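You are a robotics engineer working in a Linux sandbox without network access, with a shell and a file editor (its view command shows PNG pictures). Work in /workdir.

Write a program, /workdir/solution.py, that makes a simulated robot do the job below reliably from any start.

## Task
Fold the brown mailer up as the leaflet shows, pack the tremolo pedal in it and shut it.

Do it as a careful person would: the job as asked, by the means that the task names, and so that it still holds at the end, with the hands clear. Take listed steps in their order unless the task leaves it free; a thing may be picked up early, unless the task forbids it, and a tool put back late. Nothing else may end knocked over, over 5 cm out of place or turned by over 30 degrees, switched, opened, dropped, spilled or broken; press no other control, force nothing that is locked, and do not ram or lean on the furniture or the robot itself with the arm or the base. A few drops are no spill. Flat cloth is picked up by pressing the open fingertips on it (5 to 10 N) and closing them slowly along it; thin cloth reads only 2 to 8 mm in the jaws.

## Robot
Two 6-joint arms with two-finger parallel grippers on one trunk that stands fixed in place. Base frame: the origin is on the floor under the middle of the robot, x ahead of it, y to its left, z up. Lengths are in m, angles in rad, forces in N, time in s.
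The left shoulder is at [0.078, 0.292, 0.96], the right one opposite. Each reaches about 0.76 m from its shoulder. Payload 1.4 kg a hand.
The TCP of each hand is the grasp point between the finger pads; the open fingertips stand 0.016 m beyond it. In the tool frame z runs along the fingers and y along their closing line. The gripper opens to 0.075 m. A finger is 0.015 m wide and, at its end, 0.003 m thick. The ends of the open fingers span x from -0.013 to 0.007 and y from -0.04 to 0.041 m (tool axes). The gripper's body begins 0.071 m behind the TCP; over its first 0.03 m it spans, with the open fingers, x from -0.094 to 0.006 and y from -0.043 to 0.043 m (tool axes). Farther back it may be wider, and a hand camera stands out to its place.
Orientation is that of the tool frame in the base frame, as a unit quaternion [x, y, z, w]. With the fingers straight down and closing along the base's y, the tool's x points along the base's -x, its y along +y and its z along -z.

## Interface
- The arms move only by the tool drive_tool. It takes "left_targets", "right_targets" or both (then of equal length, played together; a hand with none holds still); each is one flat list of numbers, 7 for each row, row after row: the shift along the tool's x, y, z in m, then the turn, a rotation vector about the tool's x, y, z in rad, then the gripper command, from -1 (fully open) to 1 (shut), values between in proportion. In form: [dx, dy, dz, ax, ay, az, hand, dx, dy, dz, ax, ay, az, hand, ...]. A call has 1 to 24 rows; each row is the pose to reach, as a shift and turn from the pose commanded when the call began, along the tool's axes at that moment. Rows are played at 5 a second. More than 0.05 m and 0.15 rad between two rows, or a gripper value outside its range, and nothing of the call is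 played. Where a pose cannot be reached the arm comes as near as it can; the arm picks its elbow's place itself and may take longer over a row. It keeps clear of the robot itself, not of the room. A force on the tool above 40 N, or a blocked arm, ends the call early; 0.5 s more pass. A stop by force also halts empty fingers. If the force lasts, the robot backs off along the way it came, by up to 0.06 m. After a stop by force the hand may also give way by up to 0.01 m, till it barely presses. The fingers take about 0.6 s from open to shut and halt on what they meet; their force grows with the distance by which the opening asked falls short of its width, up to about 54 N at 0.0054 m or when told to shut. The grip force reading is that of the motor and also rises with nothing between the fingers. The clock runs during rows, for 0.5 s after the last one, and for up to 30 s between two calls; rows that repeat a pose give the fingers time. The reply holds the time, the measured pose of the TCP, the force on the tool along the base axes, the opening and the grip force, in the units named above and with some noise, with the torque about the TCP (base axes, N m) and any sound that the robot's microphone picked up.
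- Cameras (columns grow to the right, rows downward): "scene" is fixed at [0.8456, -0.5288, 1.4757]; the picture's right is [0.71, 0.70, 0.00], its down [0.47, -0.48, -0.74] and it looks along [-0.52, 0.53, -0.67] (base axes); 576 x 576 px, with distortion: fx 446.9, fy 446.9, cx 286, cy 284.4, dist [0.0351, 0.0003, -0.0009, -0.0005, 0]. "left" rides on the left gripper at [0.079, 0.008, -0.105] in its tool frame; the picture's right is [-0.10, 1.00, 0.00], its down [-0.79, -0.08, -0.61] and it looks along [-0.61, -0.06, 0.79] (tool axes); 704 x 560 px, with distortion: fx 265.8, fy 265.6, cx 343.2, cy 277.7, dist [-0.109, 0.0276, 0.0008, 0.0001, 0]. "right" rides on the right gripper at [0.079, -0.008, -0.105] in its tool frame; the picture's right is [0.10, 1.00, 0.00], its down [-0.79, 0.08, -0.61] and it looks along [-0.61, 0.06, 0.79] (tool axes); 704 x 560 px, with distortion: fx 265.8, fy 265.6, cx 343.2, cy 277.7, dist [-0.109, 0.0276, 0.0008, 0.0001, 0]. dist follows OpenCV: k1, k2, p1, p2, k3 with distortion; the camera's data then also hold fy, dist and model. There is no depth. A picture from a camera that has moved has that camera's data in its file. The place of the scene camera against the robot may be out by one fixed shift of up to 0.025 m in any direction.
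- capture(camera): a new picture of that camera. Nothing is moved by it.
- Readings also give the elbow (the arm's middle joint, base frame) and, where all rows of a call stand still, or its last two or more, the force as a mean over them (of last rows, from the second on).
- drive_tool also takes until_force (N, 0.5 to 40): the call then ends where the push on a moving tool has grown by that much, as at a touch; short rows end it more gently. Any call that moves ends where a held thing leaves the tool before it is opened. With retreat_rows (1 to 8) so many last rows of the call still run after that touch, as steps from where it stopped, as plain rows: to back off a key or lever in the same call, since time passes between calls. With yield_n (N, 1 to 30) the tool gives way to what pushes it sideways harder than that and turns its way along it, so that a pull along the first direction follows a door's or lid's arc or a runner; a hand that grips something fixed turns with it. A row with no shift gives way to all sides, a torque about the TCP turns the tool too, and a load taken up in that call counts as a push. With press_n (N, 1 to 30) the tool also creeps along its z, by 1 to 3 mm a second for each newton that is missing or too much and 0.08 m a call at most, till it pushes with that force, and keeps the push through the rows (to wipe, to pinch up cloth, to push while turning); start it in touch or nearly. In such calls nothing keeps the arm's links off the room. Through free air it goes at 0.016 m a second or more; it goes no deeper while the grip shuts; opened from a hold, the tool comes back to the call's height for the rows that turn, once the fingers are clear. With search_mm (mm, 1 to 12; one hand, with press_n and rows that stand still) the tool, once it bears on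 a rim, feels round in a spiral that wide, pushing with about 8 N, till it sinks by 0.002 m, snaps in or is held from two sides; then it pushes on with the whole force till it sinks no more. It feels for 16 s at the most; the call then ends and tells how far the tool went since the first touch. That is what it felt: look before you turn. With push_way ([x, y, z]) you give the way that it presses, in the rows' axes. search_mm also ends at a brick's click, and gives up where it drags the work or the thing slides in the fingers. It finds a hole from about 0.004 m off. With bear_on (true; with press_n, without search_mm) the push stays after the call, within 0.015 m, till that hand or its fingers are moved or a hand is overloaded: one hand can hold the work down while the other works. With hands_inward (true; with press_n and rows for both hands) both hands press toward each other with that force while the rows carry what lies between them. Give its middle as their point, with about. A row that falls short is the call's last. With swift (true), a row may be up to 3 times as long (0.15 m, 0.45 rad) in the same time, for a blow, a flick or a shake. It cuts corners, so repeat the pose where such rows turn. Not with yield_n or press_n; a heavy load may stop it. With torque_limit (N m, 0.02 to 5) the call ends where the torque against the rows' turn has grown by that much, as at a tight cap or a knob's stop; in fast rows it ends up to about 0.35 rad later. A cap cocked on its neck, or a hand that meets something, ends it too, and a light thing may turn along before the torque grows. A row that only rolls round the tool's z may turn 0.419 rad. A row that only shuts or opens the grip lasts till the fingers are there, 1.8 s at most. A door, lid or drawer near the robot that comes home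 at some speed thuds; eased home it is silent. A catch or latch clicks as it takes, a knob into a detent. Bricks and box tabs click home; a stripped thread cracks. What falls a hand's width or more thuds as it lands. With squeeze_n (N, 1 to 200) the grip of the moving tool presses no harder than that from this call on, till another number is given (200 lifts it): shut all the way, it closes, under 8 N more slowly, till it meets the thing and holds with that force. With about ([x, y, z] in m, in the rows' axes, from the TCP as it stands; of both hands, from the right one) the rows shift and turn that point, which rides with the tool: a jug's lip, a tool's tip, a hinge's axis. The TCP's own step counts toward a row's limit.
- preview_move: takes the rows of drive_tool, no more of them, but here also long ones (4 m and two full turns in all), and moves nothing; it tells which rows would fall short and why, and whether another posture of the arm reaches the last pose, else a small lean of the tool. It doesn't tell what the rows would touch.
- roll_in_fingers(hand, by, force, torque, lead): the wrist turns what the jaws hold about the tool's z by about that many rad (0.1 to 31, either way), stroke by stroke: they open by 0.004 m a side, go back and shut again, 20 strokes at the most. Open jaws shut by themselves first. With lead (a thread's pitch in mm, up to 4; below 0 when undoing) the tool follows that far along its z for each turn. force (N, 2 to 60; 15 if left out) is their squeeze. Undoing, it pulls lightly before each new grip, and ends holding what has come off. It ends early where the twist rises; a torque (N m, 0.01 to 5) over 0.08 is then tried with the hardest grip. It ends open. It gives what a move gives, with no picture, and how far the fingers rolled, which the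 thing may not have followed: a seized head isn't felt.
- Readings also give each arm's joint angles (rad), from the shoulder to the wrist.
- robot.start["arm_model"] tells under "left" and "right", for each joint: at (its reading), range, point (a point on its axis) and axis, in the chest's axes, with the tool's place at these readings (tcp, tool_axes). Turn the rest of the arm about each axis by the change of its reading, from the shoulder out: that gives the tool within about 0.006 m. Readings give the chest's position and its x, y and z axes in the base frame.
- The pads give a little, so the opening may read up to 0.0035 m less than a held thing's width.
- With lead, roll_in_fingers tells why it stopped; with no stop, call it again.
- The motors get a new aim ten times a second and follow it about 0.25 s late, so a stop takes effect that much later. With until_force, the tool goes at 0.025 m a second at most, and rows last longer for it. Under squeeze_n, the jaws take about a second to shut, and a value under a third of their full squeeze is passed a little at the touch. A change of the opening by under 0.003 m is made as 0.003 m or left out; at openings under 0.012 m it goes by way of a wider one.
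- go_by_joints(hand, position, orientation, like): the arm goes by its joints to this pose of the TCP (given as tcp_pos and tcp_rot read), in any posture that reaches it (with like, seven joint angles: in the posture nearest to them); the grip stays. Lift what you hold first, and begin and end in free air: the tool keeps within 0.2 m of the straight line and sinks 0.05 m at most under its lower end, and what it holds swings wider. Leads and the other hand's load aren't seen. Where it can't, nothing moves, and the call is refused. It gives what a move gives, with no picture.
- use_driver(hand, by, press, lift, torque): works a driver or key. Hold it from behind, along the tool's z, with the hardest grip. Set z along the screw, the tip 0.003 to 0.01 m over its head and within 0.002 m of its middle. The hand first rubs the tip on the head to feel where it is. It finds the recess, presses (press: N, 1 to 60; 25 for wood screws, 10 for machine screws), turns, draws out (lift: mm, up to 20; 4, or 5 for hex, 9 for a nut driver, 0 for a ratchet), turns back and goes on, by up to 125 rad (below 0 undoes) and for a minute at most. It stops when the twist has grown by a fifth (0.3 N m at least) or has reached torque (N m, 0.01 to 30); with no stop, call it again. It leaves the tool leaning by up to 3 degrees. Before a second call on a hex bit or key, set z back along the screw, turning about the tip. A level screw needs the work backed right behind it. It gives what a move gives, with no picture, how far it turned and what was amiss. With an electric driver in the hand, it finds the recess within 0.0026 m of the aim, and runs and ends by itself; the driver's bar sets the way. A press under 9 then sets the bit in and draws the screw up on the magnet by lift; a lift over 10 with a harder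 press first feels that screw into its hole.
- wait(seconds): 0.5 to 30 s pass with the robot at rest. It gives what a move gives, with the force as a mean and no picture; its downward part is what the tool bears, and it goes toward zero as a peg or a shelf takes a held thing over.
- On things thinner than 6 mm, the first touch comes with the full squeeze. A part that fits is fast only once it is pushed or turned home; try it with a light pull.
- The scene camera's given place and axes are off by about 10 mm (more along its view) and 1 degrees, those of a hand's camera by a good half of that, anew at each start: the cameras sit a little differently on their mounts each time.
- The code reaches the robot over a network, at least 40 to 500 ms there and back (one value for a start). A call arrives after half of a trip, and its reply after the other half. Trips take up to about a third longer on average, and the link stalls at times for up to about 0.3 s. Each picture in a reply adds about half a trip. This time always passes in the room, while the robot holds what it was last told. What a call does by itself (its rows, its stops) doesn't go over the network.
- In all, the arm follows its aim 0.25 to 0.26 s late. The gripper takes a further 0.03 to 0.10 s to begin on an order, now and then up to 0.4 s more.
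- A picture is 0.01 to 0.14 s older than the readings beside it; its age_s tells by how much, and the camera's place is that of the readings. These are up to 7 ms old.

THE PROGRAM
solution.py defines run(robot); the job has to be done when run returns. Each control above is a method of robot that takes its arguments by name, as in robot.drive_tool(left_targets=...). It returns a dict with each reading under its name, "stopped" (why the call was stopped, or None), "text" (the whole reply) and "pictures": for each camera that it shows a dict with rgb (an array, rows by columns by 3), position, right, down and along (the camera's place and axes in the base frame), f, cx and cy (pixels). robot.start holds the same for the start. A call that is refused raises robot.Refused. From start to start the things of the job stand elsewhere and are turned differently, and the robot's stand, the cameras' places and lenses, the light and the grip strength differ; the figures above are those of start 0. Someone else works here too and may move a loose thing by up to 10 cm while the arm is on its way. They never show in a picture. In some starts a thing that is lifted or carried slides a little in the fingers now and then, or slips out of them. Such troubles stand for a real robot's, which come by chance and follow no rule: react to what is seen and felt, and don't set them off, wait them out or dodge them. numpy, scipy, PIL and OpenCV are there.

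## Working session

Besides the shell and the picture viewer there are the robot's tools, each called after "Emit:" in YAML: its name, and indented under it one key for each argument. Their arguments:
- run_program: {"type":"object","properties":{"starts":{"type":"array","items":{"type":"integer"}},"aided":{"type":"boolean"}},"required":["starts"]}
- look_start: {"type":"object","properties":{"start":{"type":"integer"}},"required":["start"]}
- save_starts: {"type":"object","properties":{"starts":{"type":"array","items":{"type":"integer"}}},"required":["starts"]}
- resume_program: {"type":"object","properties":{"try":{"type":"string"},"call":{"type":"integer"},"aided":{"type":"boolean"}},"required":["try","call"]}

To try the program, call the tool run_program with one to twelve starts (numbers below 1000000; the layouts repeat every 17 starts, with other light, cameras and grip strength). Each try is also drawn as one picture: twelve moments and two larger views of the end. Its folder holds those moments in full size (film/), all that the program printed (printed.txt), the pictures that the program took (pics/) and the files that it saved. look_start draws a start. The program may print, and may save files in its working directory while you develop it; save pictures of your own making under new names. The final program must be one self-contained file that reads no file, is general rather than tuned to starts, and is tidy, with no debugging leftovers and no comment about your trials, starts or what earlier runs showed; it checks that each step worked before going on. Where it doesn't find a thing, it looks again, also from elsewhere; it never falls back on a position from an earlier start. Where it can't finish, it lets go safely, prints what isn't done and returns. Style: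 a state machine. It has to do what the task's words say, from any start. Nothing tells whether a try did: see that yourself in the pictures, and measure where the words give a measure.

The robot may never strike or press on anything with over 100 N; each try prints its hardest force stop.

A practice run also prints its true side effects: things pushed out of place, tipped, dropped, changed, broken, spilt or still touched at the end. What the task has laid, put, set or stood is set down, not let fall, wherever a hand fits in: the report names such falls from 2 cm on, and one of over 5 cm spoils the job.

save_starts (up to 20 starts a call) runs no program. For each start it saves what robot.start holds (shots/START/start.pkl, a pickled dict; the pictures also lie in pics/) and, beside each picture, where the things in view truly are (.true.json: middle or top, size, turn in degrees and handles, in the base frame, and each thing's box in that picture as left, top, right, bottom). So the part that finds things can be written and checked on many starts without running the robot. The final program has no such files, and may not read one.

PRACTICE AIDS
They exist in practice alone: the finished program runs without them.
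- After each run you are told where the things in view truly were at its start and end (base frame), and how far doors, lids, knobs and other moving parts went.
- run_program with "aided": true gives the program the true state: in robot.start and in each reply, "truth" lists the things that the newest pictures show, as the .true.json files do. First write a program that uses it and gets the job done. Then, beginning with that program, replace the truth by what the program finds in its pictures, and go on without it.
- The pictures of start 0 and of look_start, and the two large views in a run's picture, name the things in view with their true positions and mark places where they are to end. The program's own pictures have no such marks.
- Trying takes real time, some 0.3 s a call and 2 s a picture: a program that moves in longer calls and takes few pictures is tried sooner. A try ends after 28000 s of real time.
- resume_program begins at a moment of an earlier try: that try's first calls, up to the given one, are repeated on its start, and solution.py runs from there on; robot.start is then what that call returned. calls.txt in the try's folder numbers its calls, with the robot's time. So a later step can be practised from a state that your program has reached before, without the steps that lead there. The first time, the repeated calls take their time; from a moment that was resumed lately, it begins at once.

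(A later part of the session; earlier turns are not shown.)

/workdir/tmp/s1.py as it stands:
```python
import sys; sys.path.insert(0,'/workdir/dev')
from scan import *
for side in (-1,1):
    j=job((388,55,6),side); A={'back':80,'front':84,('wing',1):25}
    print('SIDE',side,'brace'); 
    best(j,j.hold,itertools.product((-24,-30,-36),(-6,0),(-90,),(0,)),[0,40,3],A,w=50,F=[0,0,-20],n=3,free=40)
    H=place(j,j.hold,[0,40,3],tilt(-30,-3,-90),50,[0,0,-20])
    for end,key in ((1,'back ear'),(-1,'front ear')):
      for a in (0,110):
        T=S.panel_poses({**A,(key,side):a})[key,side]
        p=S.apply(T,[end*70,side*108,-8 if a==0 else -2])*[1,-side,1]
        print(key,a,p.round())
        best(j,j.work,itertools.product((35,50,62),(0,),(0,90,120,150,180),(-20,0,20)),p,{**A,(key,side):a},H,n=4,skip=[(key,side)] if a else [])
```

```bash
cd /workdir; cat dev/src/e_job.py dev/harness.py dev/w.sh dev/sum.sh dev/v.sh dev/fk.sh dev/head.py
```

```text
# ---------------------------------------------------------------- the state machine

class Job(Folding):
    """One method for each state. It does its step, checks the outcome, and raises Hitch if that is wrong."""

    def survey(self):
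        self.calibrate(VIEWS[0:1] + VIEWS[3:6:2] + VIEWS[8:])

    def clear_pedal(self):
        picture = self.find_pedal()
        if in_the_way(self.pedal):
            self.take_pedal()
            self.park_pedal(picture)
            self.find_pedal()
            require(not in_the_way(self.pedal), "the pedal still lies in the way")

    def place_blank(self):
        for _ in range(4):
            self.box = state_pose(self.mailer)
            self.move([Way(self.where(self.work) * [1, 1, 0] + [0, 0, 115])])
            self.look()
            distance, turn = gap(self.box, FLAT_PLACE)
            if distance < 12 and turn < 3:
                return
            self.slide_blank()
            self.rest()
        raise Hitch("the blank would not slide into place")

    def measure(self):
        self.calibrate(VIEWS)

    def open_way(self):
        wing = "wing", self.side
        if self.mailer[wing] < 15 and self.mailer["back"] < 15:
            self.lift_wing()
            self.look({wing: 27})
            require(self.mailer[wing] > 15, "the wing did not come up")

    def back_wall(self):
        self.raise_back()
        self.rest()
        self.look({"back": 79, ("back ear", LEFT): -15, ("back ear", RIGHT): -15})
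        require(self.mailer["back"] > 62, "the back wall did not stay up")

    def start_front_wall(self):
        if self.mailer["front"] < 38:
            self.lift_front()
            self.rest()
            self.look({"front": 56})
            require(self.mailer["front"] > 38, "the front wall did not come up")

    def front_wall(self):
        self.raise_front()
        self.move([Way([-30, -165, 110], tilt(38, 0, 90))], [Way([-30, 150, 110], tilt(-41, 0, -90))], settle=1)
        self.look({"front": 88, ("front ear", LEFT): -15, ("front ear", RIGHT): -15})
        require(self.mailer["front"] > 74, "the front wall did not stay up")

    def ears(self):
        self.hold_front()
        if self.mailer["wing", self.side] > 12:
            self.flatten_wing()
            self.look({("wing", self.side): -4})
        self.fold_ear(-1)
        self.fold_ear(1)
        self.set_ears()
        ears = ("front ear", self.side), ("back ear", self.side)
        self.look({**dict.fromkeys(ears, 91), "back": self.mailer["back"] - 8 * (not self.locked)})
        require(min(self.mailer[ear] for ear in ears) > 60, "an ear did not stay in")

    def side_up(self):
        outer, top, inner = ((key, self.side) for key in ("outer", "top", "inner"))
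        if self.mailer[outer] + self.mailer[top] < 30:
            self.hold_front()
            self.raise_side()
            self.look({outer: 35, top: 36, inner: 18})
            require(self.mailer[outer] + self.mailer[top] > 30, "the side did not come up")

    def side_locked(self):
        self.hold_front()
        if self.mailer["back"] < 84:
            self.square_back()
            self.look({"back": 88})
        self.roll_side()
        rolled = {("outer", self.side): 90, ("top", self.side): 85, ("inner", self.side): 95}
        self.look(rolled)
        require(self.clicked, "the side did not click home")
        rolled.update({"front": 90, "back": 89, ("front ear", self.side): 90, ("back ear", self.side): 90})
        self.mailer.update(rolled)
        self.locked.update(rolled)

    def change_hands(self):
        self.hold_front()
        self.drag_box(FOLD_PLACE[LEFT])
        self.release_front()
        self.move([Way([-20, -170, 115], tilt(38, 0, 90))], settle=1)
        self.look()

    def free_box(self):
        self.release_front()
        self.rest()
        self.look()

    def pack_pedal(self):
        picture = self.find_pedal()
        if not self.take_pedal():
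            self.park_pedal(picture)
            require(self.take_pedal(), "the pedal cannot be taken in a way that suits the box")
        self.lower_pedal()
        self.packed = True
        self.move([Way([-20, -170, 120])], settle=1)
        self.look()

    def wing(self):
        self.hold_front()
        self.fold_wing()
        self.look({("wing", self.side): 90})
        require(self.mailer["wing", self.side] > 70, "the wing did not stay in")

    def tuck(self):
        self.hold_front()
        self.bend_tuck()

    def lid(self):
        self.fold_tuck()
        self.release_front()
        self.close_lid()
        self.rest()
        self.call("wait", seconds=2)
        self.look({"lid": 90, "tuck": 90})
        require(self.mailer["lid"] > 85, "the lid did not stay shut")

    def recover(self):
        """Set down what is held, draw both hands out of the mailer, and see how it stands."""
        if self.taken_from and self.arms[RIGHT].opening > 38:
            self.side = RIGHT
            self.put_pedal(*self.taken_from)
        self.taken_from, self.box = None, state_pose(self.mailer)
        for self.side in sorted((LEFT, RIGHT), key=lambda side: self.arms[side].row.force[2], reverse=True):
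            T = self.to_box(self.work.row.goal)
            u, v, z = T[:3, 3] - np.clip(90 - T[2, 3], 0, 60) * T[:3, 2]
            self.move([Way(force=[0, 0, 0]), Way(width=max(self.work.row.width, 22 * (self.work.opening > 1))), Way(),
                       Way([u, v, z]), Way([u, min(v, -175), max(z, 115)])], step=15)
        self.rest()
        self.look()


# Each state: the side that works in it, its method, the state that follows it, and the one after a hitch.
STATES = {
    "survey": (RIGHT, "survey", "clear pedal", "survey"),
    "clear pedal": (RIGHT, "clear_pedal", "place blank", "clear pedal"),
    "place blank": (RIGHT, "place_blank", "measure", "place blank"),
    "measure": (RIGHT, "measure", "open way", "place blank"),
    "open way": (LEFT, "open_way", "back wall", "open way"),
    "back wall": (LEFT, "back_wall", "start front wall", "open way"),
    "start front wall": (RIGHT, "start_front_wall", "front wall", "start front wall"),
    "front wall": (RIGHT, "front_wall", "right ears", "start front wall"),
    "right ears": (RIGHT, "ears", "right side up", "right ears"),
    "right side up": (RIGHT, "side_up", "right side locked", "right side up"),
    "right side locked": (RIGHT, "side_locked", "change hands", "right side up"),
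    "change hands": (RIGHT, "change_hands", "left ears", "change hands"),
    "left ears": (LEFT, "ears", "left side up", "left ears"),
    "left side up": (LEFT, "side_up", "left side locked", "left side up"),
    "left side locked": (LEFT, "side_locked", "free box", "left side up"),
    "free box": (LEFT, "free_box", "pack pedal", "free box"),
    "pack pedal": (RIGHT, "pack_pedal", "left wing", "pack pedal"),
    "left wing": (LEFT, "wing", "free box again", "left wing"),
    "free box again": (LEFT, "free_box", "right wing", "free box again"),
    "right wing": (RIGHT, "wing", "tuck", "right wing"),
    "tuck": (RIGHT, "tuck", "lid", "tuck"),
    "lid": (RIGHT, "lid", None, "tuck"),
}
TRIES = 4


def run(robot):
    job, state, hitches = Job(robot), "survey", Counter()
    while state:
        job.side, method, following, again = STATES[state]
        try:
            getattr(job, method)()
            state = following
        except (Hitch, robot.Refused) as hitch:
            print(f"{state}: {hitch}")
            hitches[state] += 1
            with suppress(Hitch, robot.Refused):
                job.recover()
            if hitches[state] == TRIES:
                print("Not done:", ", ".join(list(STATES)[list(STATES).index(state):]))
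                return
            state = again
    print("The mailer is folded, packed and shut.")
"development harness: truth instead of perception, checkpoints, logs"
import sys,glob,pickle,os,types,json,time,traceback
sys.path.insert(0,'/workdir/dev')
import numpy as np
def load():
    m=types.ModuleType('sol'); sys.modules['sol']=m
    src='\n\n'.join(open(f).read() for f in sorted(glob.glob('/workdir/dev/src/*.py')))
    open('/workdir/tmp/sol_all.py','w').write(src)
    exec(compile(src,'/workdir/tmp/sol_all.py','exec'),m.__dict__); return m
S=load()
KEY={'front wall':'front','back wall':'back','lid':'lid','tuck flap':'tuck'}; SH={'front':'F','back':'B','lid':'L','tuck':'T'}
for s,n in ((1,'left'),(-1,'right')):
    for a,k,c in (('front ear','front ear','fe'),('back ear','back ear','be'),('outer wall','outer','o'),('wall top','top','t'),('inner wall','inner','i'),('lid wing','wing','w')):
        KEY[n+' '+a]=(k,s); SH[k,s]=n[0]+c
class Dev(S.Job):
    gauge=np.eye(4); npic=0
    def setup(s,robot):
        s.log=open('log.txt','w'); s.texts=open('texts.txt','w'); s.trace=[]; s.verbose=True; s.looks=[]; s.shots=[]; s.npic=0
    def absorb(s,r):
        if not r.get('truth'): return
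        s.seen=set()
        for t in r['truth']:
            if t['name']=='brown mailer': s.rawbox=S.flat_pose(t['centre'][0]*1000,t['centre'][1]*1000,t['yaw']+90); s.tbox=s.gauge@s.rawbox; s.ttilt=(t['tilt'],t['centre'][2]*1000-741)
            elif t['name']=='tremolo pedal': s.tpedal=t
            elif t['name'][13:] in KEY: s.tang[KEY[t['name'][13:]]]=t['now']; s.seen.add(KEY[t['name'][13:]])
    def call(s,name,**a):
        r=super().call(name,**a); s.ncall+=1; s.absorb(r); s.grasp={n:r.get(n+'_grasp_force',0) for n in ('left','right')}; s.time=r.get('time',s.time)
        odd=[l for l in r['text'].split('\n') if any(w in l for w in ('sound','heard','short','stopped','click'))]
        print(s.ncall,r['text'],file=s.texts)
        if odd: s.say('   !!',' | '.join(odd)[:260])
        return r
    def say(s,*a): print(*a,file=s.log); s.log.flush()
    def plan(s,arm,ways,step,turn):
        rows=super().plan(arm,ways,step,turn); s.last[arm.name]=(ways[-1],rows); return rows
    fine=0
    def move(s,work=(),hold=(),**k):
        if s.fine==1 and work and not hold and len(work)>1:
            for w in work: ok=s.move1([w],**k)
            return ok
        return s.move1(work,hold,**k)
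    def move1(s,work=(),hold=(),**k):
        s.last={}; a0=dict(s.tang); ok=super().move(work,hold,**k)
        f=sys._getframe(2); o='%d %s:'%(s.ncall,f.f_code.co_name[:10])
        for arm in (s.work,s.hold):
            if arm.name in s.last:
                if s.grasp[arm.name]>2 and arm.opening>1: o+=' g%.0f'%s.grasp[arm.name]
                w=s.last[arm.name][0]; o+=' %s%s F%s w%.0f'%(arm.name[0].upper(),np.round(s.where(arm,w.finger,w.x)).astype(int).tolist(),np.round(s.box_vector(arm.felt)).astype(int).tolist(),arm.opening)
        D=S.inverse(S.state_pose(s.mailer) if hasattr(s,'mailer') else s.box)@s.tbox; e=np.round([D[0,3],D[1,3],S.heading(D),*s.ttilt]).astype(int)
        if np.abs(e).max()>1: o+=' box%s'%e.tolist()
        o+=' '+' '.join('%s%d'%(SH[k],round(v)) for k,v in s.tang.items() if abs(v-s.shown.get(k,0))>(0.9 if s.fine else 2.5))
        s.shown.update({k:v for k,v in s.tang.items() if abs(v-s.shown.get(k,0))>(0.9 if s.fine else 2.5)})
        s.trace.append(dict(call=s.ncall,tag=f.f_code.co_name,rows={n:[(r.commanded,r.width,r.goal) for r in v[1]] for n,v in s.last.items()},now={a.name:(a.q,a.row.width,a.tip()) for a in s.arms.values()},box=s.tbox,a0=a0,a1=dict(s.tang)))
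        if s.verbose: s.say(o.replace(', ',','))
        return ok
    def picture(s,arm=None,play=(1.0,0.25)):
        p=super().picture(arm,play); s.npic+=1
        s.shots.append((s.npic,arm.name if arm else 'scene',p.place,play,[part for e in s.arms.values() for part in e.parts()])); return p
    def look(s,expected=None,*a,**k):
        s.shots=[]; before={**s.mailer,**S.pose_state(s.box)}; t=time.process_time(); ok=False
        try: super().look(expected,*a,**k); ok=True
        finally:
            s.looks.append(dict(tag=sys._getframe(1).f_code.co_name,shots=s.shots,before=before,expected=expected,locked=set(s.locked),truth={**S.pose_state(s.tbox),**s.tang},found=dict(s.mailer),ok=ok)); s.shots=[]
            if ok: s.say('   look#%d'%(len(s.looks)-1),'%d %.2f'%(s.sighting.hits,s.sighting.share),'err',err(s),' '.join('%s%d/%d'%(SH[k],round(s.mailer[k]),round(v)) for k,v in s.tang.items() if abs(v-s.mailer[k])>3 or k in (expected or {})),'%.1fs'%(time.process_time()-t))
    def adjust(s,seen):
        t=time.process_time()
        try: super().adjust(seen)
        finally:
            s.gauge=S.state_pose(s.mailer)@S.inverse(s.rawbox); s.tbox=s.gauge@s.rawbox
            s.say('   calib n%d misfit %.1f max %.1f gauge'%(len(seen),s.misfit.mean(),s.misfit.max()),np.round([*(s.tbox-s.rawbox)[:2,3],S.heading(s.gauge)],1).tolist(),'at',np.round([s.mailer[k] for k in('x','y','turn')]).tolist(),'%.0fs'%(time.process_time()-t))
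    def spot_pedal(s,pictures):
        ok=super().spot_pedal(pictures); t=getattr(s,'tpedal',None)
        if t:
            D=S.inverse(s.gauge@S.flat_pose(t['centre'][0]*1000,t['centre'][1]*1000,t['yaw']-90))@S.state_pose(s.pedal)
            s.say('   pedal',ok,'%d %.2f'%(s.pedal_sighting.hits,s.pedal_sighting.share),'true',t['centre'],t['yaw'],'tilt',t.get('tilt'),'err',np.round([D[0,3],D[1,3],(S.heading(D)+90)%180-90],1).tolist())
        return ok
    def choose_grasp(s):
        g=super().choose_grasp(); s.say('   grasp',round(S.heading(g[0])),g[1:]); return g
    def snap(s,*cams):
        for c in cams: s.call('capture',camera=c)
    def checkpoint(s,name):
        s.call('wait',seconds=0.5)
        s.say('== %s call %d t=%.0f'%(name,s.ncall,s.time),' '.join('%s%d'%(SH[k],round(v)) for k,v in s.tang.items() if abs(v)>2))
        d={k:v for k,v in s.__dict__.items() if k not in('robot','log','trace','texts','looks','shots')}
        pickle.dump(d,open('/workdir/tmp/ck/%s.pkl'%ckname(s.lastreply()),'wb'))
    def lastreply(s): return dict(time=s.time,left_tcp_pos=s.arms[1].reading[:3,3]/1000)
    def finish(s):
        pickle.dump((s.arms,s.trace),open('trace.pkl','wb')); pickle.dump(s.looks,open('looks.pkl','wb'))
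def ckname(r): return '%.1f_%d_%d'%(r['time'],round(r['left_tcp_pos'][0]*1e4),round(r['left_tcp_pos'][1]*1e4))
def nearest_ck(r):
    want=np.array([float(x) for x in ckname(r).split('_')]); best=None
    for f in sorted(glob.glob('/workdir/tmp/ck/*.pkl'),key=os.path.getmtime,reverse=True):
        d=np.abs(np.array([float(x) for x in os.path.basename(f)[:-4].split('_')])-want)@[20,1,1]
        if best is None or d<best[0]-1e-6: best=(d,f)
    if best[0]>6: print('checkpoint far',best,want)
    return best[1]
class Aided(Dev):
    def locate(s,*a,**k): s.box=s.tbox.copy(); s.angles={**dict(back=79,front=60),**{k:v for k,v in s.tang.items() if not(isinstance(s.robot,object) and type(s.robot).__name__=='Fake')}}
def make(robot,cls=Aided,cal='004_start15'):
    if robot.start['time']>0:
        j=cls.__new__(cls); j.__dict__.update(pickle.load(open(nearest_ck(robot.start),'rb'))); j.robot=robot
    else:
        j=cls(robot); j.ncall=0; j.tang={}; j.shown={}; j.time=0; j.absorb(robot.start)
        if cal:
            C=pickle.load(open('/workdir/tmp/cal.pkl','rb'))
            for a in j.arms.values():
                x=C[cal,a.name][0]; a.offset=x[:6]; a.sag=x[15:21]; a.stand=S.pose([x[12]*1000,x[13]*1000,0],S.rotation([0,0,x[14]])); a.stay()
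            j.locate()
    j.setup(robot); return j
def play(robot,steps,**k):
    j=make(robot,**k)
    try:
        for st in steps:
            name,*args=st if isinstance(st,tuple) else (st,)
            if callable(name): name(j); continue
            getattr(j,name)(*args); j.checkpoint(name+str([a for a in args if np.isscalar(a)] or ''))
    finally: j.finish()
    return j
def err(j,state=None,T=None):
    D=S.inverse(j.tbox)@(S.state_pose(state or j.mailer) if T is None else T); return np.round([D[0,3],D[1,3],S.heading(D)],1).tolist()

def go(robot,state=None,until=None,tries=2,before=None,fine=()):
    j=make(robot,cls=Dev,cal=None); state=state or getattr(j,'next','survey'); hitches=S.Counter()
    try:
        if before: before(j)
        while state and state!=until:
            j.side,method,following,again=S.STATES[state]; j.fine=2 if state in fine or fine=='all' else 0
            try:
                getattr(j,method)(); j.next=following; j.checkpoint(state); state=following
            except (S.Hitch,robot.Refused) as h:
                j.say('!!!! HITCH',state,str(h)[:200]); hitches[state]+=1
                try: j.recover()
                except (S.Hitch,robot.Refused) as h: j.say('!!!! in recover',str(h)[:200])
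                j.next=again; j.checkpoint('recovered')
                if hitches[state]>=tries: j.say('GAVE UP'); break
                state=again
        if not state: j.say('DONE')
    except Exception: j.say(traceback.format_exc()); raise
    finally: j.finish()
    return j
#!/bin/bash
# w.sh : write solution.py from stdin with the dev header
(echo "import sys; sys.path.insert(0,'/workdir/dev')"; echo "from head import *"; cat) > /workdir/solution.py
#!/bin/bash
# sum.sh RUN [pattern]: summary lines of all starts of a run
for d in /workdir/runs/$1_start*; do echo "#### $(basename $d)"; grep -E "${2:-HITCH|recover|GAVE|DONE|Error|!!}" $d/log.txt | cut -c1-${W:-200}; done
#!/bin/bash
# v.sh [n pics] [scale] [cols]: log, clearances and montage of the newest run
R=$(ls -d /workdir/runs/*/ | tail -1); N=${1:-2}; S=${2:-0.8}; C=${3:-2}
cat $R/log.txt 2>/dev/null; cd /workdir/dev
[ -n "$CL" ] && python3 clear.py $R
[ $N -gt 0 ] && [ -d $R/pics ] && python3 -c "
from mont import *
f=sorted(glob.glob('$R/pics/*.png'),key=lambda s:int(s.split('/')[-1].split('_')[0]))[-$N:]
mont(f,scale=$S,cols=$C,gamma=0.8)"; true
#!/bin/bash
cd /workdir; python3 dev/clear.py
import sys; sys.path.insert(0,'/workdir/dev')
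from harness import *
Way=S.Way; tilt=S.tilt; on_wall=S.on_wall; square_to_wall=S.square_to_wall
def fine(j): j.fine=1
def mid(j): j.fine=2
def coarse(j): j.fine=0
def pic(j): j.snap('scene')
def ck(j): j.checkpoint('ck')
def left(j): j.side=1
def right(j): j.side=-1
def ang(j): j.say('      ',' '.join('%s%.1f'%(SH[k],j.tang[k]) for k in (('outer',j.side),('top',j.side),('inner',j.side),'front','back')))
```

```bash
cd /workdir; cat dev/clear.py dev/scan.py; cat /tmp/f1.py /tmp/p1.py /tmp/p3.py /tmp/s1.py; ls runs | tail -20; nproc; free -g
```

```text
"clearances along a trace: clear.py [run dir] ; or a fake run of solution.py with no argument"
import sys,os; sys.path.insert(0,'/workdir/dev')
from harness import *
import geo,cv2
from scipy.spatial import ConvexHull,cKDTree
from scipy.spatial.transform import Rotation
def surface(V,d=7):
    H=ConvexHull(V); out=[V]
    for t in H.simplices:
        a,b,c=V[t]; n=int(max(np.linalg.norm(b-a),np.linalg.norm(c-a),np.linalg.norm(c-b))/d)+1
        i,j=np.triu_indices(n+1); out.append(a+np.outer(i/n,b-a)+np.outer((n-j)/n,c-a))
    P=np.vstack(out); _,k=np.unique(np.round(P/(d*.6)),axis=0,return_index=True); return np.vstack([V,P[k]])
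HC={}
def cloud(arm,tip,w,q):
    q,miss=arm.solve(tip@S.inverse(S.TIP),q); T,P,A=arm.chain(q); wi=int(round(w/2))*2
    if wi not in HC: HC[wi]={n:surface(v,3.5 if n[0]=='f' else 7) for n,v in geo.hand(wi).items()}
    C={n:S.apply(T,v) for n,v in HC[wi].items()}
    c6=S.apply(T,[-44,0,0]); c5=P[4]+A[4]*((c6-P[4])@A[4]); c4=P[3]+A[3]*((c5-P[3])@A[3]); c3=P[2]+A[2]*((c4-P[2])@A[2])
    for n,a,b,r in (('m6',c6-T[:3,2]*150,c6-T[:3,2]*195,32),('m5',c5-A[4]*20*A[0][2],c5-A[4]*88*A[0][2],30),('m4',c4-A[3]*40,c4+A[3]*40,33),('fore',c4,c3,33)):
        C[n]=np.vstack([geo.cyl(a+(b-a)*t,a+(b-a)*(t+.1),r,16) for t in np.linspace(0,.9,5)]+[[a,b]])
    return C,q,miss
SDF={}
for k,p in S.PANELS.items():
    im=np.ones((900,900),np.uint8); cv2.fillPoly(im,[np.round(p.outline[:,::-1]+400).astype(np.int32)],0); SDF[k]=cv2.distanceTransform(im,cv2.DIST_L2,5)
def bodydist(V):
    e=np.stack([V[:,0]-150,V[:,2]-850,np.abs(V[:,1])-422],1); c=np.stack([np.hypot(V[:,0]-60,np.abs(V[:,1])-300)-78,V[:,2]-859],1)
    return min((np.linalg.norm(np.maximum(x,0),axis=1)+np.minimum(x.max(1),0)).min() for x in (e,c))-5
def check(arms,trace,card=True,skip=()):
    arms={a.name:a for a in arms.values()}; state=None; cmd={}
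    for t in trace:
        if state is None: state={n:(v[2],v[1],v[0]) for n,v in t['now'].items()}
        n=max(len(v) for v in t['rows'].values()); worst={}
        def note(k,v,lim):
            if v<lim and v<worst.get(k,1e9): worst[k]=v
        for i in sorted(set(list(range(0,n,2))+[n-1])):
            C={}
            for h in arms:
                if h in t['rows']:
                    r=t['rows'][h][min(i,len(t['rows'][h])-1)]; state[h]=(r[2],r[1],state[h][2]); cmd[h]=r[0]
                C[h],q,miss=cloud(arms[h],*state[h]); state[h]=(*state[h][:2],q)
                if h not in t['rows']: continue
                m=np.degrees(np.minimum(q-arms[h].limits[:,0],arms[h].limits[:,1]-q)); note('%s j%d'%(h[0],m.argmin()+1),m.min(),8); note(h[0]+' miss',-miss,-1)
                note(h[0]+' elbow',np.degrees(3.05-q[2]),12)
                for p,V in C[h].items():
                    if not(p[0]=='f' and p[-1]=='0'): note('%s.%s table'%(h[0],p),V[:,2].min()-740,8)
                    note('%s.%s leaflet'%(h[0],p),((790+0.8*(V[:,2]-740)-V[:,0]-V[:,1])/1.62).min(),0)
                    if p!='fore': note('%s.%s body'%(h[0],p),bodydist(V),12)
            names={h:np.concatenate([[p]*len(V) for p,V in C[h].items()]) for h in C}; A={h:np.vstack(list(C[h].values())) for h in C}
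            d,k=cKDTree(A['left']).query(A['right'],distance_upper_bound=30); j=d.argmin()
            if d[j]<30: note('L.%s R.%s'%(names['left'][k[j]],names['right'][j]),d[j],12)
            K={h:cloud(arms[h],cmd[h]@S.TIP,state[h][1],state[h][2])[0] for h in arms if h in cmd}
            if len(K)==2:
                N={h:np.concatenate([[p]*len(V) for p,V in K[h].items()]) for h in K}; B={h:np.vstack(list(K[h].values())) for h in K}
                d,k=cKDTree(B['left']).query(B['right'],distance_upper_bound=30); j=d.argmin()
                if d[j]<30: note('cmd L.%s R.%s'%(N['left'][k[j]],N['right'][j]),d[j],15)
            for h in t['rows']:
                for p,V in K[h].items():
                    if p!='fore': note('cmd %s.%s body'%(h[0],p),bodydist(V),8)
                q,miss=arms[h].solve(cmd[h],state[h][2]); m=np.degrees(np.minimum(q-arms[h].limits[:,0],arms[h].limits[:,1]-q)); note('cmd %s j%d'%(h[0],m.argmin()+1),m.min(),4)
            if card and i==n-1:
                PP=S.panel_poses(t['a1'])
                for h in arms:
                    for k,T in PP.items():
                        V=S.apply(S.inverse(t['box']@T),A[h]); ij=np.clip(np.round(V[:,:2]+400).astype(int),0,899)
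                        d=np.hypot(SDF[k][ij[:,0],ij[:,1]],np.maximum(np.abs(V[:,2]-1.35)-1.35,0)); j=d.argmin()
                        if not(k=='base' and names[h][j][0]=='f'): note('%s.%s~%s'%(h[0],names[h][j],SH.get(k,k)),d[j],3)
        if worst: print(t['call'],t['tag'][:10],'; '.join('%s %.0f'%kv for kv in worst.items()))
class Fake:
    def __init__(s,i=15):
        s.start=pickle.load(open(f'/workdir/runs/004_start{i}/log.pkl','rb'))[0] if i in(6,8,15) else pickle.load(open(f'/workdir/shots/{i}/start.pkl','rb'))
        s.r=dict(s.start,text='',stopped=None); s.arms={n:S.Arm(s.start,k) for k,n in S.NAME.items()}
    def put(s,n,T):
        a=s.arms[n]; a.reading=T; a.q=a.solve(T,a.q)[0]
        s.r[n+'_tcp_pos']=T[:3,3]/1000; s.r[n+'_tcp_rot']=Rotation.from_matrix(T[:3,:3]).as_quat(); s.r[n+'_joint angles']=np.insert(a.q,2,0)
    def drive_tool(s,squeeze_n=None,**k):
        for n,a in s.arms.items():
            if n+'_targets' in k:
                R=np.reshape(k[n+'_targets'],(-1,7)); T0=a.reading; P=np.eye(4)
                for r in R:
                    D=S.pose(r[:3]*1000,S.rotation(r[3:6])); E=S.inverse(P)@D; P=D; s.put(n,T0@D)
                    if np.linalg.norm(E[:3,3])>49 or np.linalg.norm(S.rotation_vector(E[:3,:3]))>0.149: print('LONG ROW',n)
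                s.r[n+'_width']=(1-R[-1,6])*0.0375
        s.r['time']+=len(R)*.2+.8; return dict(s.r)
    def wait(s,seconds): s.r['time']+=seconds; return dict(s.r)
    def capture(s,camera): return dict(s.r)
if __name__=='__main__':
    if len(sys.argv)>1:
        d=sys.argv[1] if sys.argv[1]!='last' else max(glob.glob('/workdir/runs/*/'),key=os.path.getmtime)
        check(*pickle.load(open(d+'/trace.pkl','rb')))
    else:
        os.chdir('/workdir/tmp'); ns={}; exec(open('/workdir/solution.py').read(),ns); ns['run'](Fake())
        check(*pickle.load(open('trace.pkl','rb')),card=False)
"margins of candidate hand poses: design aid"
from clear import *
import itertools
tilt,Way,on_wall=S.tilt,S.Way,S.on_wall
def job(box=(380,55,10),side=-1):
    j=S.Job(Fake()); j.box=S.flat_pose(*box); j.side=side; return j
def place(j,arm,p,R,w=0,F=(0,0,0),finger=0):
    goal=j.to_world(S.pose(np.array(p,float)-R@[0,finger*w/2,0],R))
    q=arm.q
    T0=arm.tip(); 
    for t in (.34,.67):
        d=S.rotation_vector(T0[:3,:3].T@goal[:3,:3]); q=arm.solve(S.pose(T0[:3,3]+t*(goal[:3,3]-T0[:3,3]),T0[:3,:3]@S.rotation(t*d)),q)[0]
    C,q,miss=cloud(arm,goal,w,q); H=dict(arm=arm,C=C,q=q,miss=miss,p=S.apply(j.to_world(S.pose(p)),[0,0,0]),K=C,qc=q)
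    if np.any(F):
        qc,_=arm.joints_for(goal,q,j.box[:3,:3]@(np.array(F)*[1,-j.side,1])); H['K'],H['qc'],_=cloud(arm,arm.chain(qc)[0]@S.TIP,w,qc)
    H['A']=np.vstack(list(C.values())); H['B']=np.vstack(list(H['K'].values())); H['n']=np.concatenate([[p]*len(V) for p,V in C.items()])
    return H
def margins(j,H,angles,other=None,free=14,skip=(),leaf=810):
    m={}; a=H['arm']
    for q in (H['q'],H['qc']):
        r=np.degrees(np.minimum(q-a.limits[:,0],a.limits[:,1]-q)); k='j%d'%(r.argmin()+1); m[k]=min(m.get(k,99),(r.min()-3)*1.5)
    m['elbow']=(np.degrees(3.05-H['q'][2])-5)*1.5
    if H['miss']>1: m['miss']=-H['miss']
    far=np.linalg.norm(H['A']-H['p'],axis=1)>free; V=H['A'][far]; n=H['n'][far]
    big=~np.isin(n,('f10','f-10'))
    m['table']=V[big,2].min()-743; m['leaflet']=((leaf+0.8*(V[:,2]-740)-V[:,0]-V[:,1])/1.62).min()
    m['body']=min(bodydist(H[k][H['n']!='fore']) for k in 'AB')
    if other is not None:
        if 'tA' not in other: other['tA']=cKDTree(other['A']); other['tB']=cKDTree(other['B'])
        m['hands']=min(other['tA'].query(H['A'],distance_upper_bound=40)[0].min(),40)-5; m['cmdhands']=min(other['tB'].query(H['B'],distance_upper_bound=40)[0].min(),40)-5
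    near=np.linalg.norm(V-j.box[:3,3],axis=1)<260; V=V[near]; n=n[near]; big=big[near]
    for ang in angles if isinstance(angles,list) else [angles]:
      for k,T in S.panel_poses(ang).items():
        if k in skip: continue
        W=S.apply(S.inverse(j.box@T),V); ij=np.clip(np.round(W[:,:2]+400).astype(int),0,899)
        d=np.hypot(SDF[k][ij[:,0],ij[:,1]],np.maximum(np.abs(W[:,2]-1.35)-1.35,0))*np.where(big,1,4); i=d.argmin(); key=n[i]+'~'+SH.get(k,k); m[key]=min(m.get(key,99),d[i]-2)
    return m
def worst(m,n=2): return ' '.join('%s %.0f'%kv for kv in sorted(m.items(),key=lambda kv:kv[1])[:n])
def best(j,arm,cands,p,angles,other=None,w=0,F=(0,0,0),finger=0,n=4,**k):
    out=[]
    for c in cands:
        m=margins(j,place(j,arm,p,tilt(*c),w,F,finger),angles,other,**k); out.append((min(m.values()),c,m))
    out.sort(key=lambda x:-x[0])
    for v,c,m in out[:n]: print('   ',c,worst(m))
    return out
import sys; sys.path.insert(0,'/workdir/dev')
from clear import *
from util import load_start
os.chdir('/workdir/tmp')
for i in range(17):
    s,d=load_start(i); j=make(Fake(i),cls=Dev,cal=None); j.verbose=False; j.side=-1
    m=d['brown mailer']; p=d['tremolo pedal']; j.rawbox=j.tbox=S.flat_pose(m['centre'][0]*1000,m['centre'][1]*1000,m['yaw']+90); j.ttilt=(0,0)
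    j.mailer.update(S.pose_state(j.tbox)); j.pedal=dict(x=p['centre'][0]*1000,y=p['centre'][1]*1000,turn=p['yaw']-90)
    j.box=S.FLAT_PLACE; flip=np.diag([1,-1,1]); pp,R=S.VIEWS[8]; j.move([S.Way(pp,R,0)],[S.Way(flip@pp,flip@R@flip,0)],step=35,turn=7.5,settle=2)
    j.picture=lambda *a:None; j.spot_pedal=lambda p:True; j.carry=lambda w,**k:j.move(w,**k)
    j.find_pedal()
    if 0:
        j.take_pedal(); j.put_pedal(S.flat_pose(630,-135 if i in(5,6) else -175,-78),max(j.taken_from[1],32)); j.find_pedal()
    j.box=j.tbox; t=time.time(); j.slide_blank(); j.rest()
    print("--",i,[(S.apply(S.inverse(j.tbox),t[0][2][:3,3]).round().tolist()) for t in j.trace[-3]["rows"].values()]); check(j.arms,j.trace,card=False)
import sys,time; sys.path.insert(0,'/workdir/dev')
from harness import *
from util import load_start,true_frame
from PIL import Image
import cv2
def draw(pic,thing,state,place=None):
    im=pic.data['rgb'].copy(); im[~pic.known]=im[~pic.known]//2+np.uint8([0,0,60])
    m=S.match_edges(pic,pic.place if place is None else place,thing,thing.rim(state),3)
    c=thing.cover(pic,thing.rim(state)[:1],place); im[cv2.morphologyEx(c,cv2.MORPH_GRADIENT,np.ones((2,2)))>0]=(255,0,0)
    for x,y in m[3]: cv2.circle(im,(int(round(x)),int(round(y))),1,(0,255,0),-1)
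    return im
if __name__=='__main__':
  ims=[]
  for i in range(17):
    s,d=load_start(i); Tm=true_frame(d); Tm[:3,3]*=1000
    j=S.Eyes(type('R',(),dict(start=s,capture=lambda self,camera:s))()); o='%2d'%i
    for arm in (None,j.arms[1],j.arms[-1]):
        t=time.time(); p=j.picture(arm,(15,3)); g=j.register(p,j.mailer)
        if g is None: o+=' | none %.1fs'%(time.time()-t); ims.append(draw(p,S.MAILER,S.pose_state(Tm))); continue
        B=p.place@S.inverse(g.places[0])@S.state_pose(g.state); D=S.inverse(Tm)@B
        o+=' | %d %.2f %s %.1fs'%(g.hits,g.share,np.round([*D[:3,3],S.heading(D)]).astype(int).tolist(),time.time()-t)
        if i in(1,2,3): ims.append(draw(p,S.MAILER,g.state,g.places[0]))
    print(o)
  ims=[cv2.resize(x,(500,440)) for x in ims][:12]; ims+=[ims[0]*0]*(-len(ims)%3)
  Image.fromarray(np.vstack([np.hstack(ims[k:k+3]) for k in range(0,len(ims),3)])).save('/workdir/tmp/a.png')
import sys; sys.path.insert(0,'/workdir/dev'); sys.path.insert(0,'/tmp')
from harness import *
from util import load_pic
from p1 import draw
from PIL import Image
import cv2
def getpic(run,f,play):
    arms,_=pickle.load(open('/workdir/runs/%s/trace.pkl'%run,'rb')); a=arms[-1]
    st=pickle.load(open('/workdir/shots/%s/start.pkl'%run.split('start')[1],'rb')); a0=S.Arm(st,-1)
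    d=load_pic('/workdir/runs/%s/pics/%s'%(run,f)); q=a.solve(S.camera_place(d)@S.inverse(a0.mount),a.home)[0]; a.q=q; a.opening=75
    return S.Picture(d,a.true_tool(q)@a.mount,play,a.parts())
if __name__=='__main__':
  ims=[]
  for run,f,tr in (('079_start11','021_right.png',(581,-78,-138)),('079_start11','024_right.png',(581,-78,-138)),('079_start11','044_right.png',(581,-78,-138)),('079_start0','020_right.png',(665,-64,-55))):
    row=[]
    for size,play in (((44,94,32),(1,.25)),((44,94,32),(5,1)),((42,92,31),(5,1))):
        P=S.block(size); p=getpic(run,f,play); g=dict(zip(('x','y','turn'),tr))
        g=S.fit([p],P,S.climb([p],P,g,{"x": 8, "y": 8, "turn": 10}),S.PLACE_SPREAD)
        print(f,size,play,g.hits,round(g.share,2),np.round(list(g.state.values())),(g.places[0]-p.place)[:3,3].round(1))
        im=draw(p,P,g.state,g.places[0]); c=p.project(np.array([g.state['x'],g.state['y'],756.]),g.places[0])
        row.append(cv2.resize(cv2.getRectSubPix(im,(180,180),tuple(map(float,c))),(300,300)))
    ims.append(np.vstack(row))
  Image.fromarray(np.hstack(ims)).save('/workdir/tmp/a.png')
import sys; sys.path.insert(0,'/workdir/dev')
from scan import *
j=job((420,20,0)); A0={'front':90,'back':90}
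for s in (1,-1): A0.update({('outer',s):90,('top',s):88,('inner',s):92,('front ear',s):90,('back ear',s):90,('wing',s):90})
others=[]
for L,lean,T in ((20,12,130),(45,25,125),(58,32,120)):
    w=S.straddle(L,lean,T,3,3); others.append(({**A0,'lid':L,'tuck':T},place(j,j.work,w.p,w.R,w.width,w.force,-1)))
for p in ((-50,-5,38),(-50,15,38)):
  out=[]
  for c in itertools.product((-45,-55,-65),(0,),(0,-20,-40,20),(40,52,64,76)):
    H=place(j,j.hold,p,tilt(*c),0); m={}
    for a,o in others:
        for k,v in margins(j,H,a,o).items(): m[k]=min(m.get(k,99),v)
    out.append((min(m.values()),c,m))
  out.sort(key=lambda x:-x[0]); print(p)
  for v,c,m in out[:6]: print('  ',c,worst(m,4))
064_start15
065_start15
066_start15
067_start15
068_start15
069_start15
070_start15
071_start15
072_start15
073_start15
074_start15
075_start15
076_start15
077_start15
078_start12
078_start15
079_start0
079_start11
079_start3
079_start6
2
               total        used        free      shared  buff/cache   available
Mem:               3           0           3           0           0           3
Swap:              0           0           0
```

```bash
cd /workdir; for s in 3 0 6; do echo "### $s"; awk '/== right wing/{p=1} p' runs/079_start$s/log.txt | cut -c1-220 | head -34; done; ls runs/079_start3; cat runs/079_start3/calls.txt | head -5
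```

```text
### 3
== right wing call 346 t=898 B89 lw90 lbe89 rw90 rbe89 lo90 ro90 F90 rt88 lfe89 rfe89 ri91 lt83 li97
347 bend_tuck: R[44,-38,179] F[-1,0,1] w40 box[0,3,0,0,0] 
348 bend_tuck: g50 R[46,-38,178] F[2,-1,3] w2 box[0,3,0,0,0] 
349 bend_tuck: g51 R[38,-38,157] F[-2,-2,2] w2 box[1,3,0,0,0] L-7 T82
350 bend_tuck: R[0,-59,202] F[1,1,0] w30 box[1,3,0,0,1] L-1 T40
== tuck call 351 t=912 B89 lw90 lbe89 T40 rw90 rbe89 lo90 ro90 F90 rt88 lfe89 rfe89 ri91 lt83 li97
352 fold_tuck: R[31,-21,191] F[0,0,1] w20 box[1,3,0,0,0] 
353 fold_tuck: R[45,-25,118] F[1,1,3] w34 box[1,3,0,0,0] L5 T132
354 release_fr: L[-46,36,43] F[0,0,1] w22 box[1,3,0,0,0] B91 rt88
355 let_go: L[-46,81,102] F[1,0,-1] w22 box[1,3,0,0,0] 
356 release_fr: L[-32,163,108] F[-1,1,0] w22 box[1,3,0,0,0] 
   !! stopped in row 12 (right hand): the held thing left the tool; the commanded pose is now the measured one
358 close_lid: g4 R[-8,-23,85] F[2,0,3] w32 box[-3,3,-2,0,0] L60 T129
359 close_lid: R[-14,-26,57] F[1,1,19] w44 box[-4,3,-2,0,0] L92 T88
360 close_lid: R[-22,-62,136] F[0,0,-1] w44 box[-4,3,-2,0,0] 
361 rest: R[-2,-174,114] F[-2,-1,0] w44 L[1,175,116] F[-2,0,0] w22 box[-4,3,-2,0,0] 
   look#31 465 0.90 err [-1.2, -3.1, -0.1] L96/91 T81/89 ri95/92 0.6s
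== lid call 365 t=948 L91 B91 lw90 lbe89 T89 rw90 rbe89 lo90 ro90 F89 rt88 lfe89 rfe89 ri92 lt83 li97
DONE
### 0
== right wing call 324 t=858 lo90 lt92 lfe89 li87 lbe89 F90 B91 lw90 rfe89 ro90 rbe89 rt86 ri94 rw50
325 bend_tuck: R[47,-37,178] F[-1,0,1] w40 box[-1,2,0,0,0] 
326 bend_tuck: g54 R[47,-38,177] F[2,0,3] w2 box[-1,2,0,0,0] L-1
327 bend_tuck: g54 R[37,-39,158] F[-2,-2,2] w2 box[0,2,0,0,0] L-7 T81
328 bend_tuck: R[0,-58,202] F[1,0,0] w30 box[0,2,0,0,0] L0 T40
== tuck call 329 t=873 lo90 lt92 lfe89 li87 lbe89 F90 B90 lw90 rfe89 ro90 rbe89 rt86 ri94 rw50 T40
330 fold_tuck: R[32,-20,191] F[0,0,0] w20 box[0,2,0,0,0] 
331 fold_tuck: R[43,-23,117] F[-2,0,2] w37 box[0,2,0,0,0] L6 T132
332 release_fr: L[-48,31,43] F[0,0,1] w22 box[0,2,0,0,0] 
333 let_go: L[-46,78,100] F[0,0,-1] w22 box[0,2,0,0,0] 
334 release_fr: L[-29,166,110] F[-2,1,0] w22 box[0,2,0,0,0] 
335 close_lid: g6 R[16,-21,107] F[4,-4,12] w32 box[-7,2,-1,0,0] B91 L23 rt89 ri90 rw47 T151
336 close_lid: g2 R[9,-20,69] F[2,-1,32] w42 box[-40,2,-1,15,12] rw43 T136
337 close_lid: g2 R[-20,-60,135] F[-2,-2,-2] w42 box[-53,-56,3,8,45] L2 T133
338 rest: R[-1,-170,115] F[-2,1,0] w42 L[1,174,115] F[-2,0,1] w22 box[-8,-107,-82,27,37] L7
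!!!! HITCH lid the mailer was not found
343 recover: L[1,-174,115] F[-1,-1,0] w22 box[-7,-107,-82,27,36] 
344 recover: R[0,-171,115] F[0,0,0] w42 box[-7,-108,-82,27,36] 
345 rest: g2 R[0,-171,115] F[-1,0,0] w42 L[1,174,115] F[-1,0,1] w22 box[-7,-108,-82,27,36] 
!!!! in recover the mailer was not found
== recovered call 349 t=924 lo90 lt91 lfe89 li88 lbe89 F90 B90 lw90 L7 rfe89 ro90 rbe89 rt89 ri90 rw42 T132
350 hold_front: L[-46,86,109] F[1,0,0] w24 box[-6,-109,-82,26,36] lt91
351 hold_front: L[-46,32,45] F[0,0,0] w24 box[-6,-109,-82,26,35] 
352 hold_front: L[-63,60,19] F[0,1,-1] w0 box[-6,-109,-82,26,35] 
!!!! HITCH tuck the front wall is not between the fingers
353 recover: R[-1,-171,115] F[-1,1,0] w42 box[-6,-109,-82,26,35] 
354 recover: L[-47,-174,113] F[0,0,0] w0 box[-5,-109,-82,26,35] 
355 rest: L[1,-174,115] F[0,-1,0] w0 R[-1,172,114] F[-1,0,0] w42 box[-5,-110,-82,25,34] 
!!!! in recover the mailer was not found
== recovered call 359 t=952 lo90 lt91 lfe89 li88 lbe89 F90 B90 lw90 L7 rfe89 ro90 rbe89 rt89 ri90 rw42 T132
360 hold_front: L[-46,85,109] F[2,0,-1] w26 box[-5,-111,-82,25,34] 
361 hold_front: L[-46,31,43] F[-1,1,2] w26 box[-5,-111,-82,25,34] 
362 hold_front: L[-63,59,19] F[0,0,1] w0 box[-4,-111,-82,25,33] 
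!!!! HITCH tuck the front wall is not between the fingers
### 6
== right wing call 326 t=736 lo90 lfe89 lt80 li99 lbe89 F90 B89 lw90 rfe89 ro90 rbe89 rt82 ri97 rw90
327 bend_tuck: R[45,-40,172] F[1,1,0] w40 
328 bend_tuck: g60 R[45,-41,170] F[0,-1,0] w2 
329 bend_tuck: g60 R[38,-43,156] F[-2,-1,2] w2 L-4 T77
330 bend_tuck: R[-1,-61,198] F[0,1,0] w30 L1 T37
== tuck call 331 t=749 lo90 lfe89 lt80 li99 lbe89 F90 B90 lw90 rfe89 ro90 rbe89 rt82 ri97 rw90 T37
332 fold_tuck: R[33,-22,187] F[1,-1,2] w19 T44
333 fold_tuck: R[44,-27,111] F[0,1,3] w36 L5 T138
334 release_fr: L[-48,29,43] F[-1,0,-1] w22 
335 let_go: L[-49,77,100] F[0,0,0] w22 
336 release_fr: L[-31,164,109] F[-2,0,0] w22 
337 close_lid: g5 R[3,-27,91] F[1,-2,7] w32 box[-16,-1,-1,0,0] B91 L34 T146
338 close_lid: g6 R[14,-24,59] F[6,-2,18] w45 box[-21,-1,-2,0,0] L26
339 close_lid: g2 R[-21,-64,130] F[0,-1,-3] w44 box[-40,-69,2,14,23] L4 T132
   !! stopped in row 14 (right hand): the held thing left the tool; the commanded pose is now the measured one
341 rest: R[-4,-173,115] F[0,2,1] w44 L[1,174,116] F[-2,0,0] w22 box[8,-146,-74,0,1] L10 T124
   look#30 251 0.85 err [1.9, 0.3, 0.3] lt85/80 li95/99 L104/10 T89/124 3.6s
== lid call 346 t=781 lo90 lfe89 lt80 li99 lbe89 F90 B89 lw90 rfe89 L10 ro90 rbe89 rt82 ri97 rw90 T124
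DONE
calls.txt
film
film.png
log.txt
looks.pkl
pics
printed.txt
solution.py
texts.txt
trace.pkl
1 3.5 s drive_tool
2 4.0 s capture
3 8.4 s capture
4 9.7 s capture
5 16.6 s drive_tool
```

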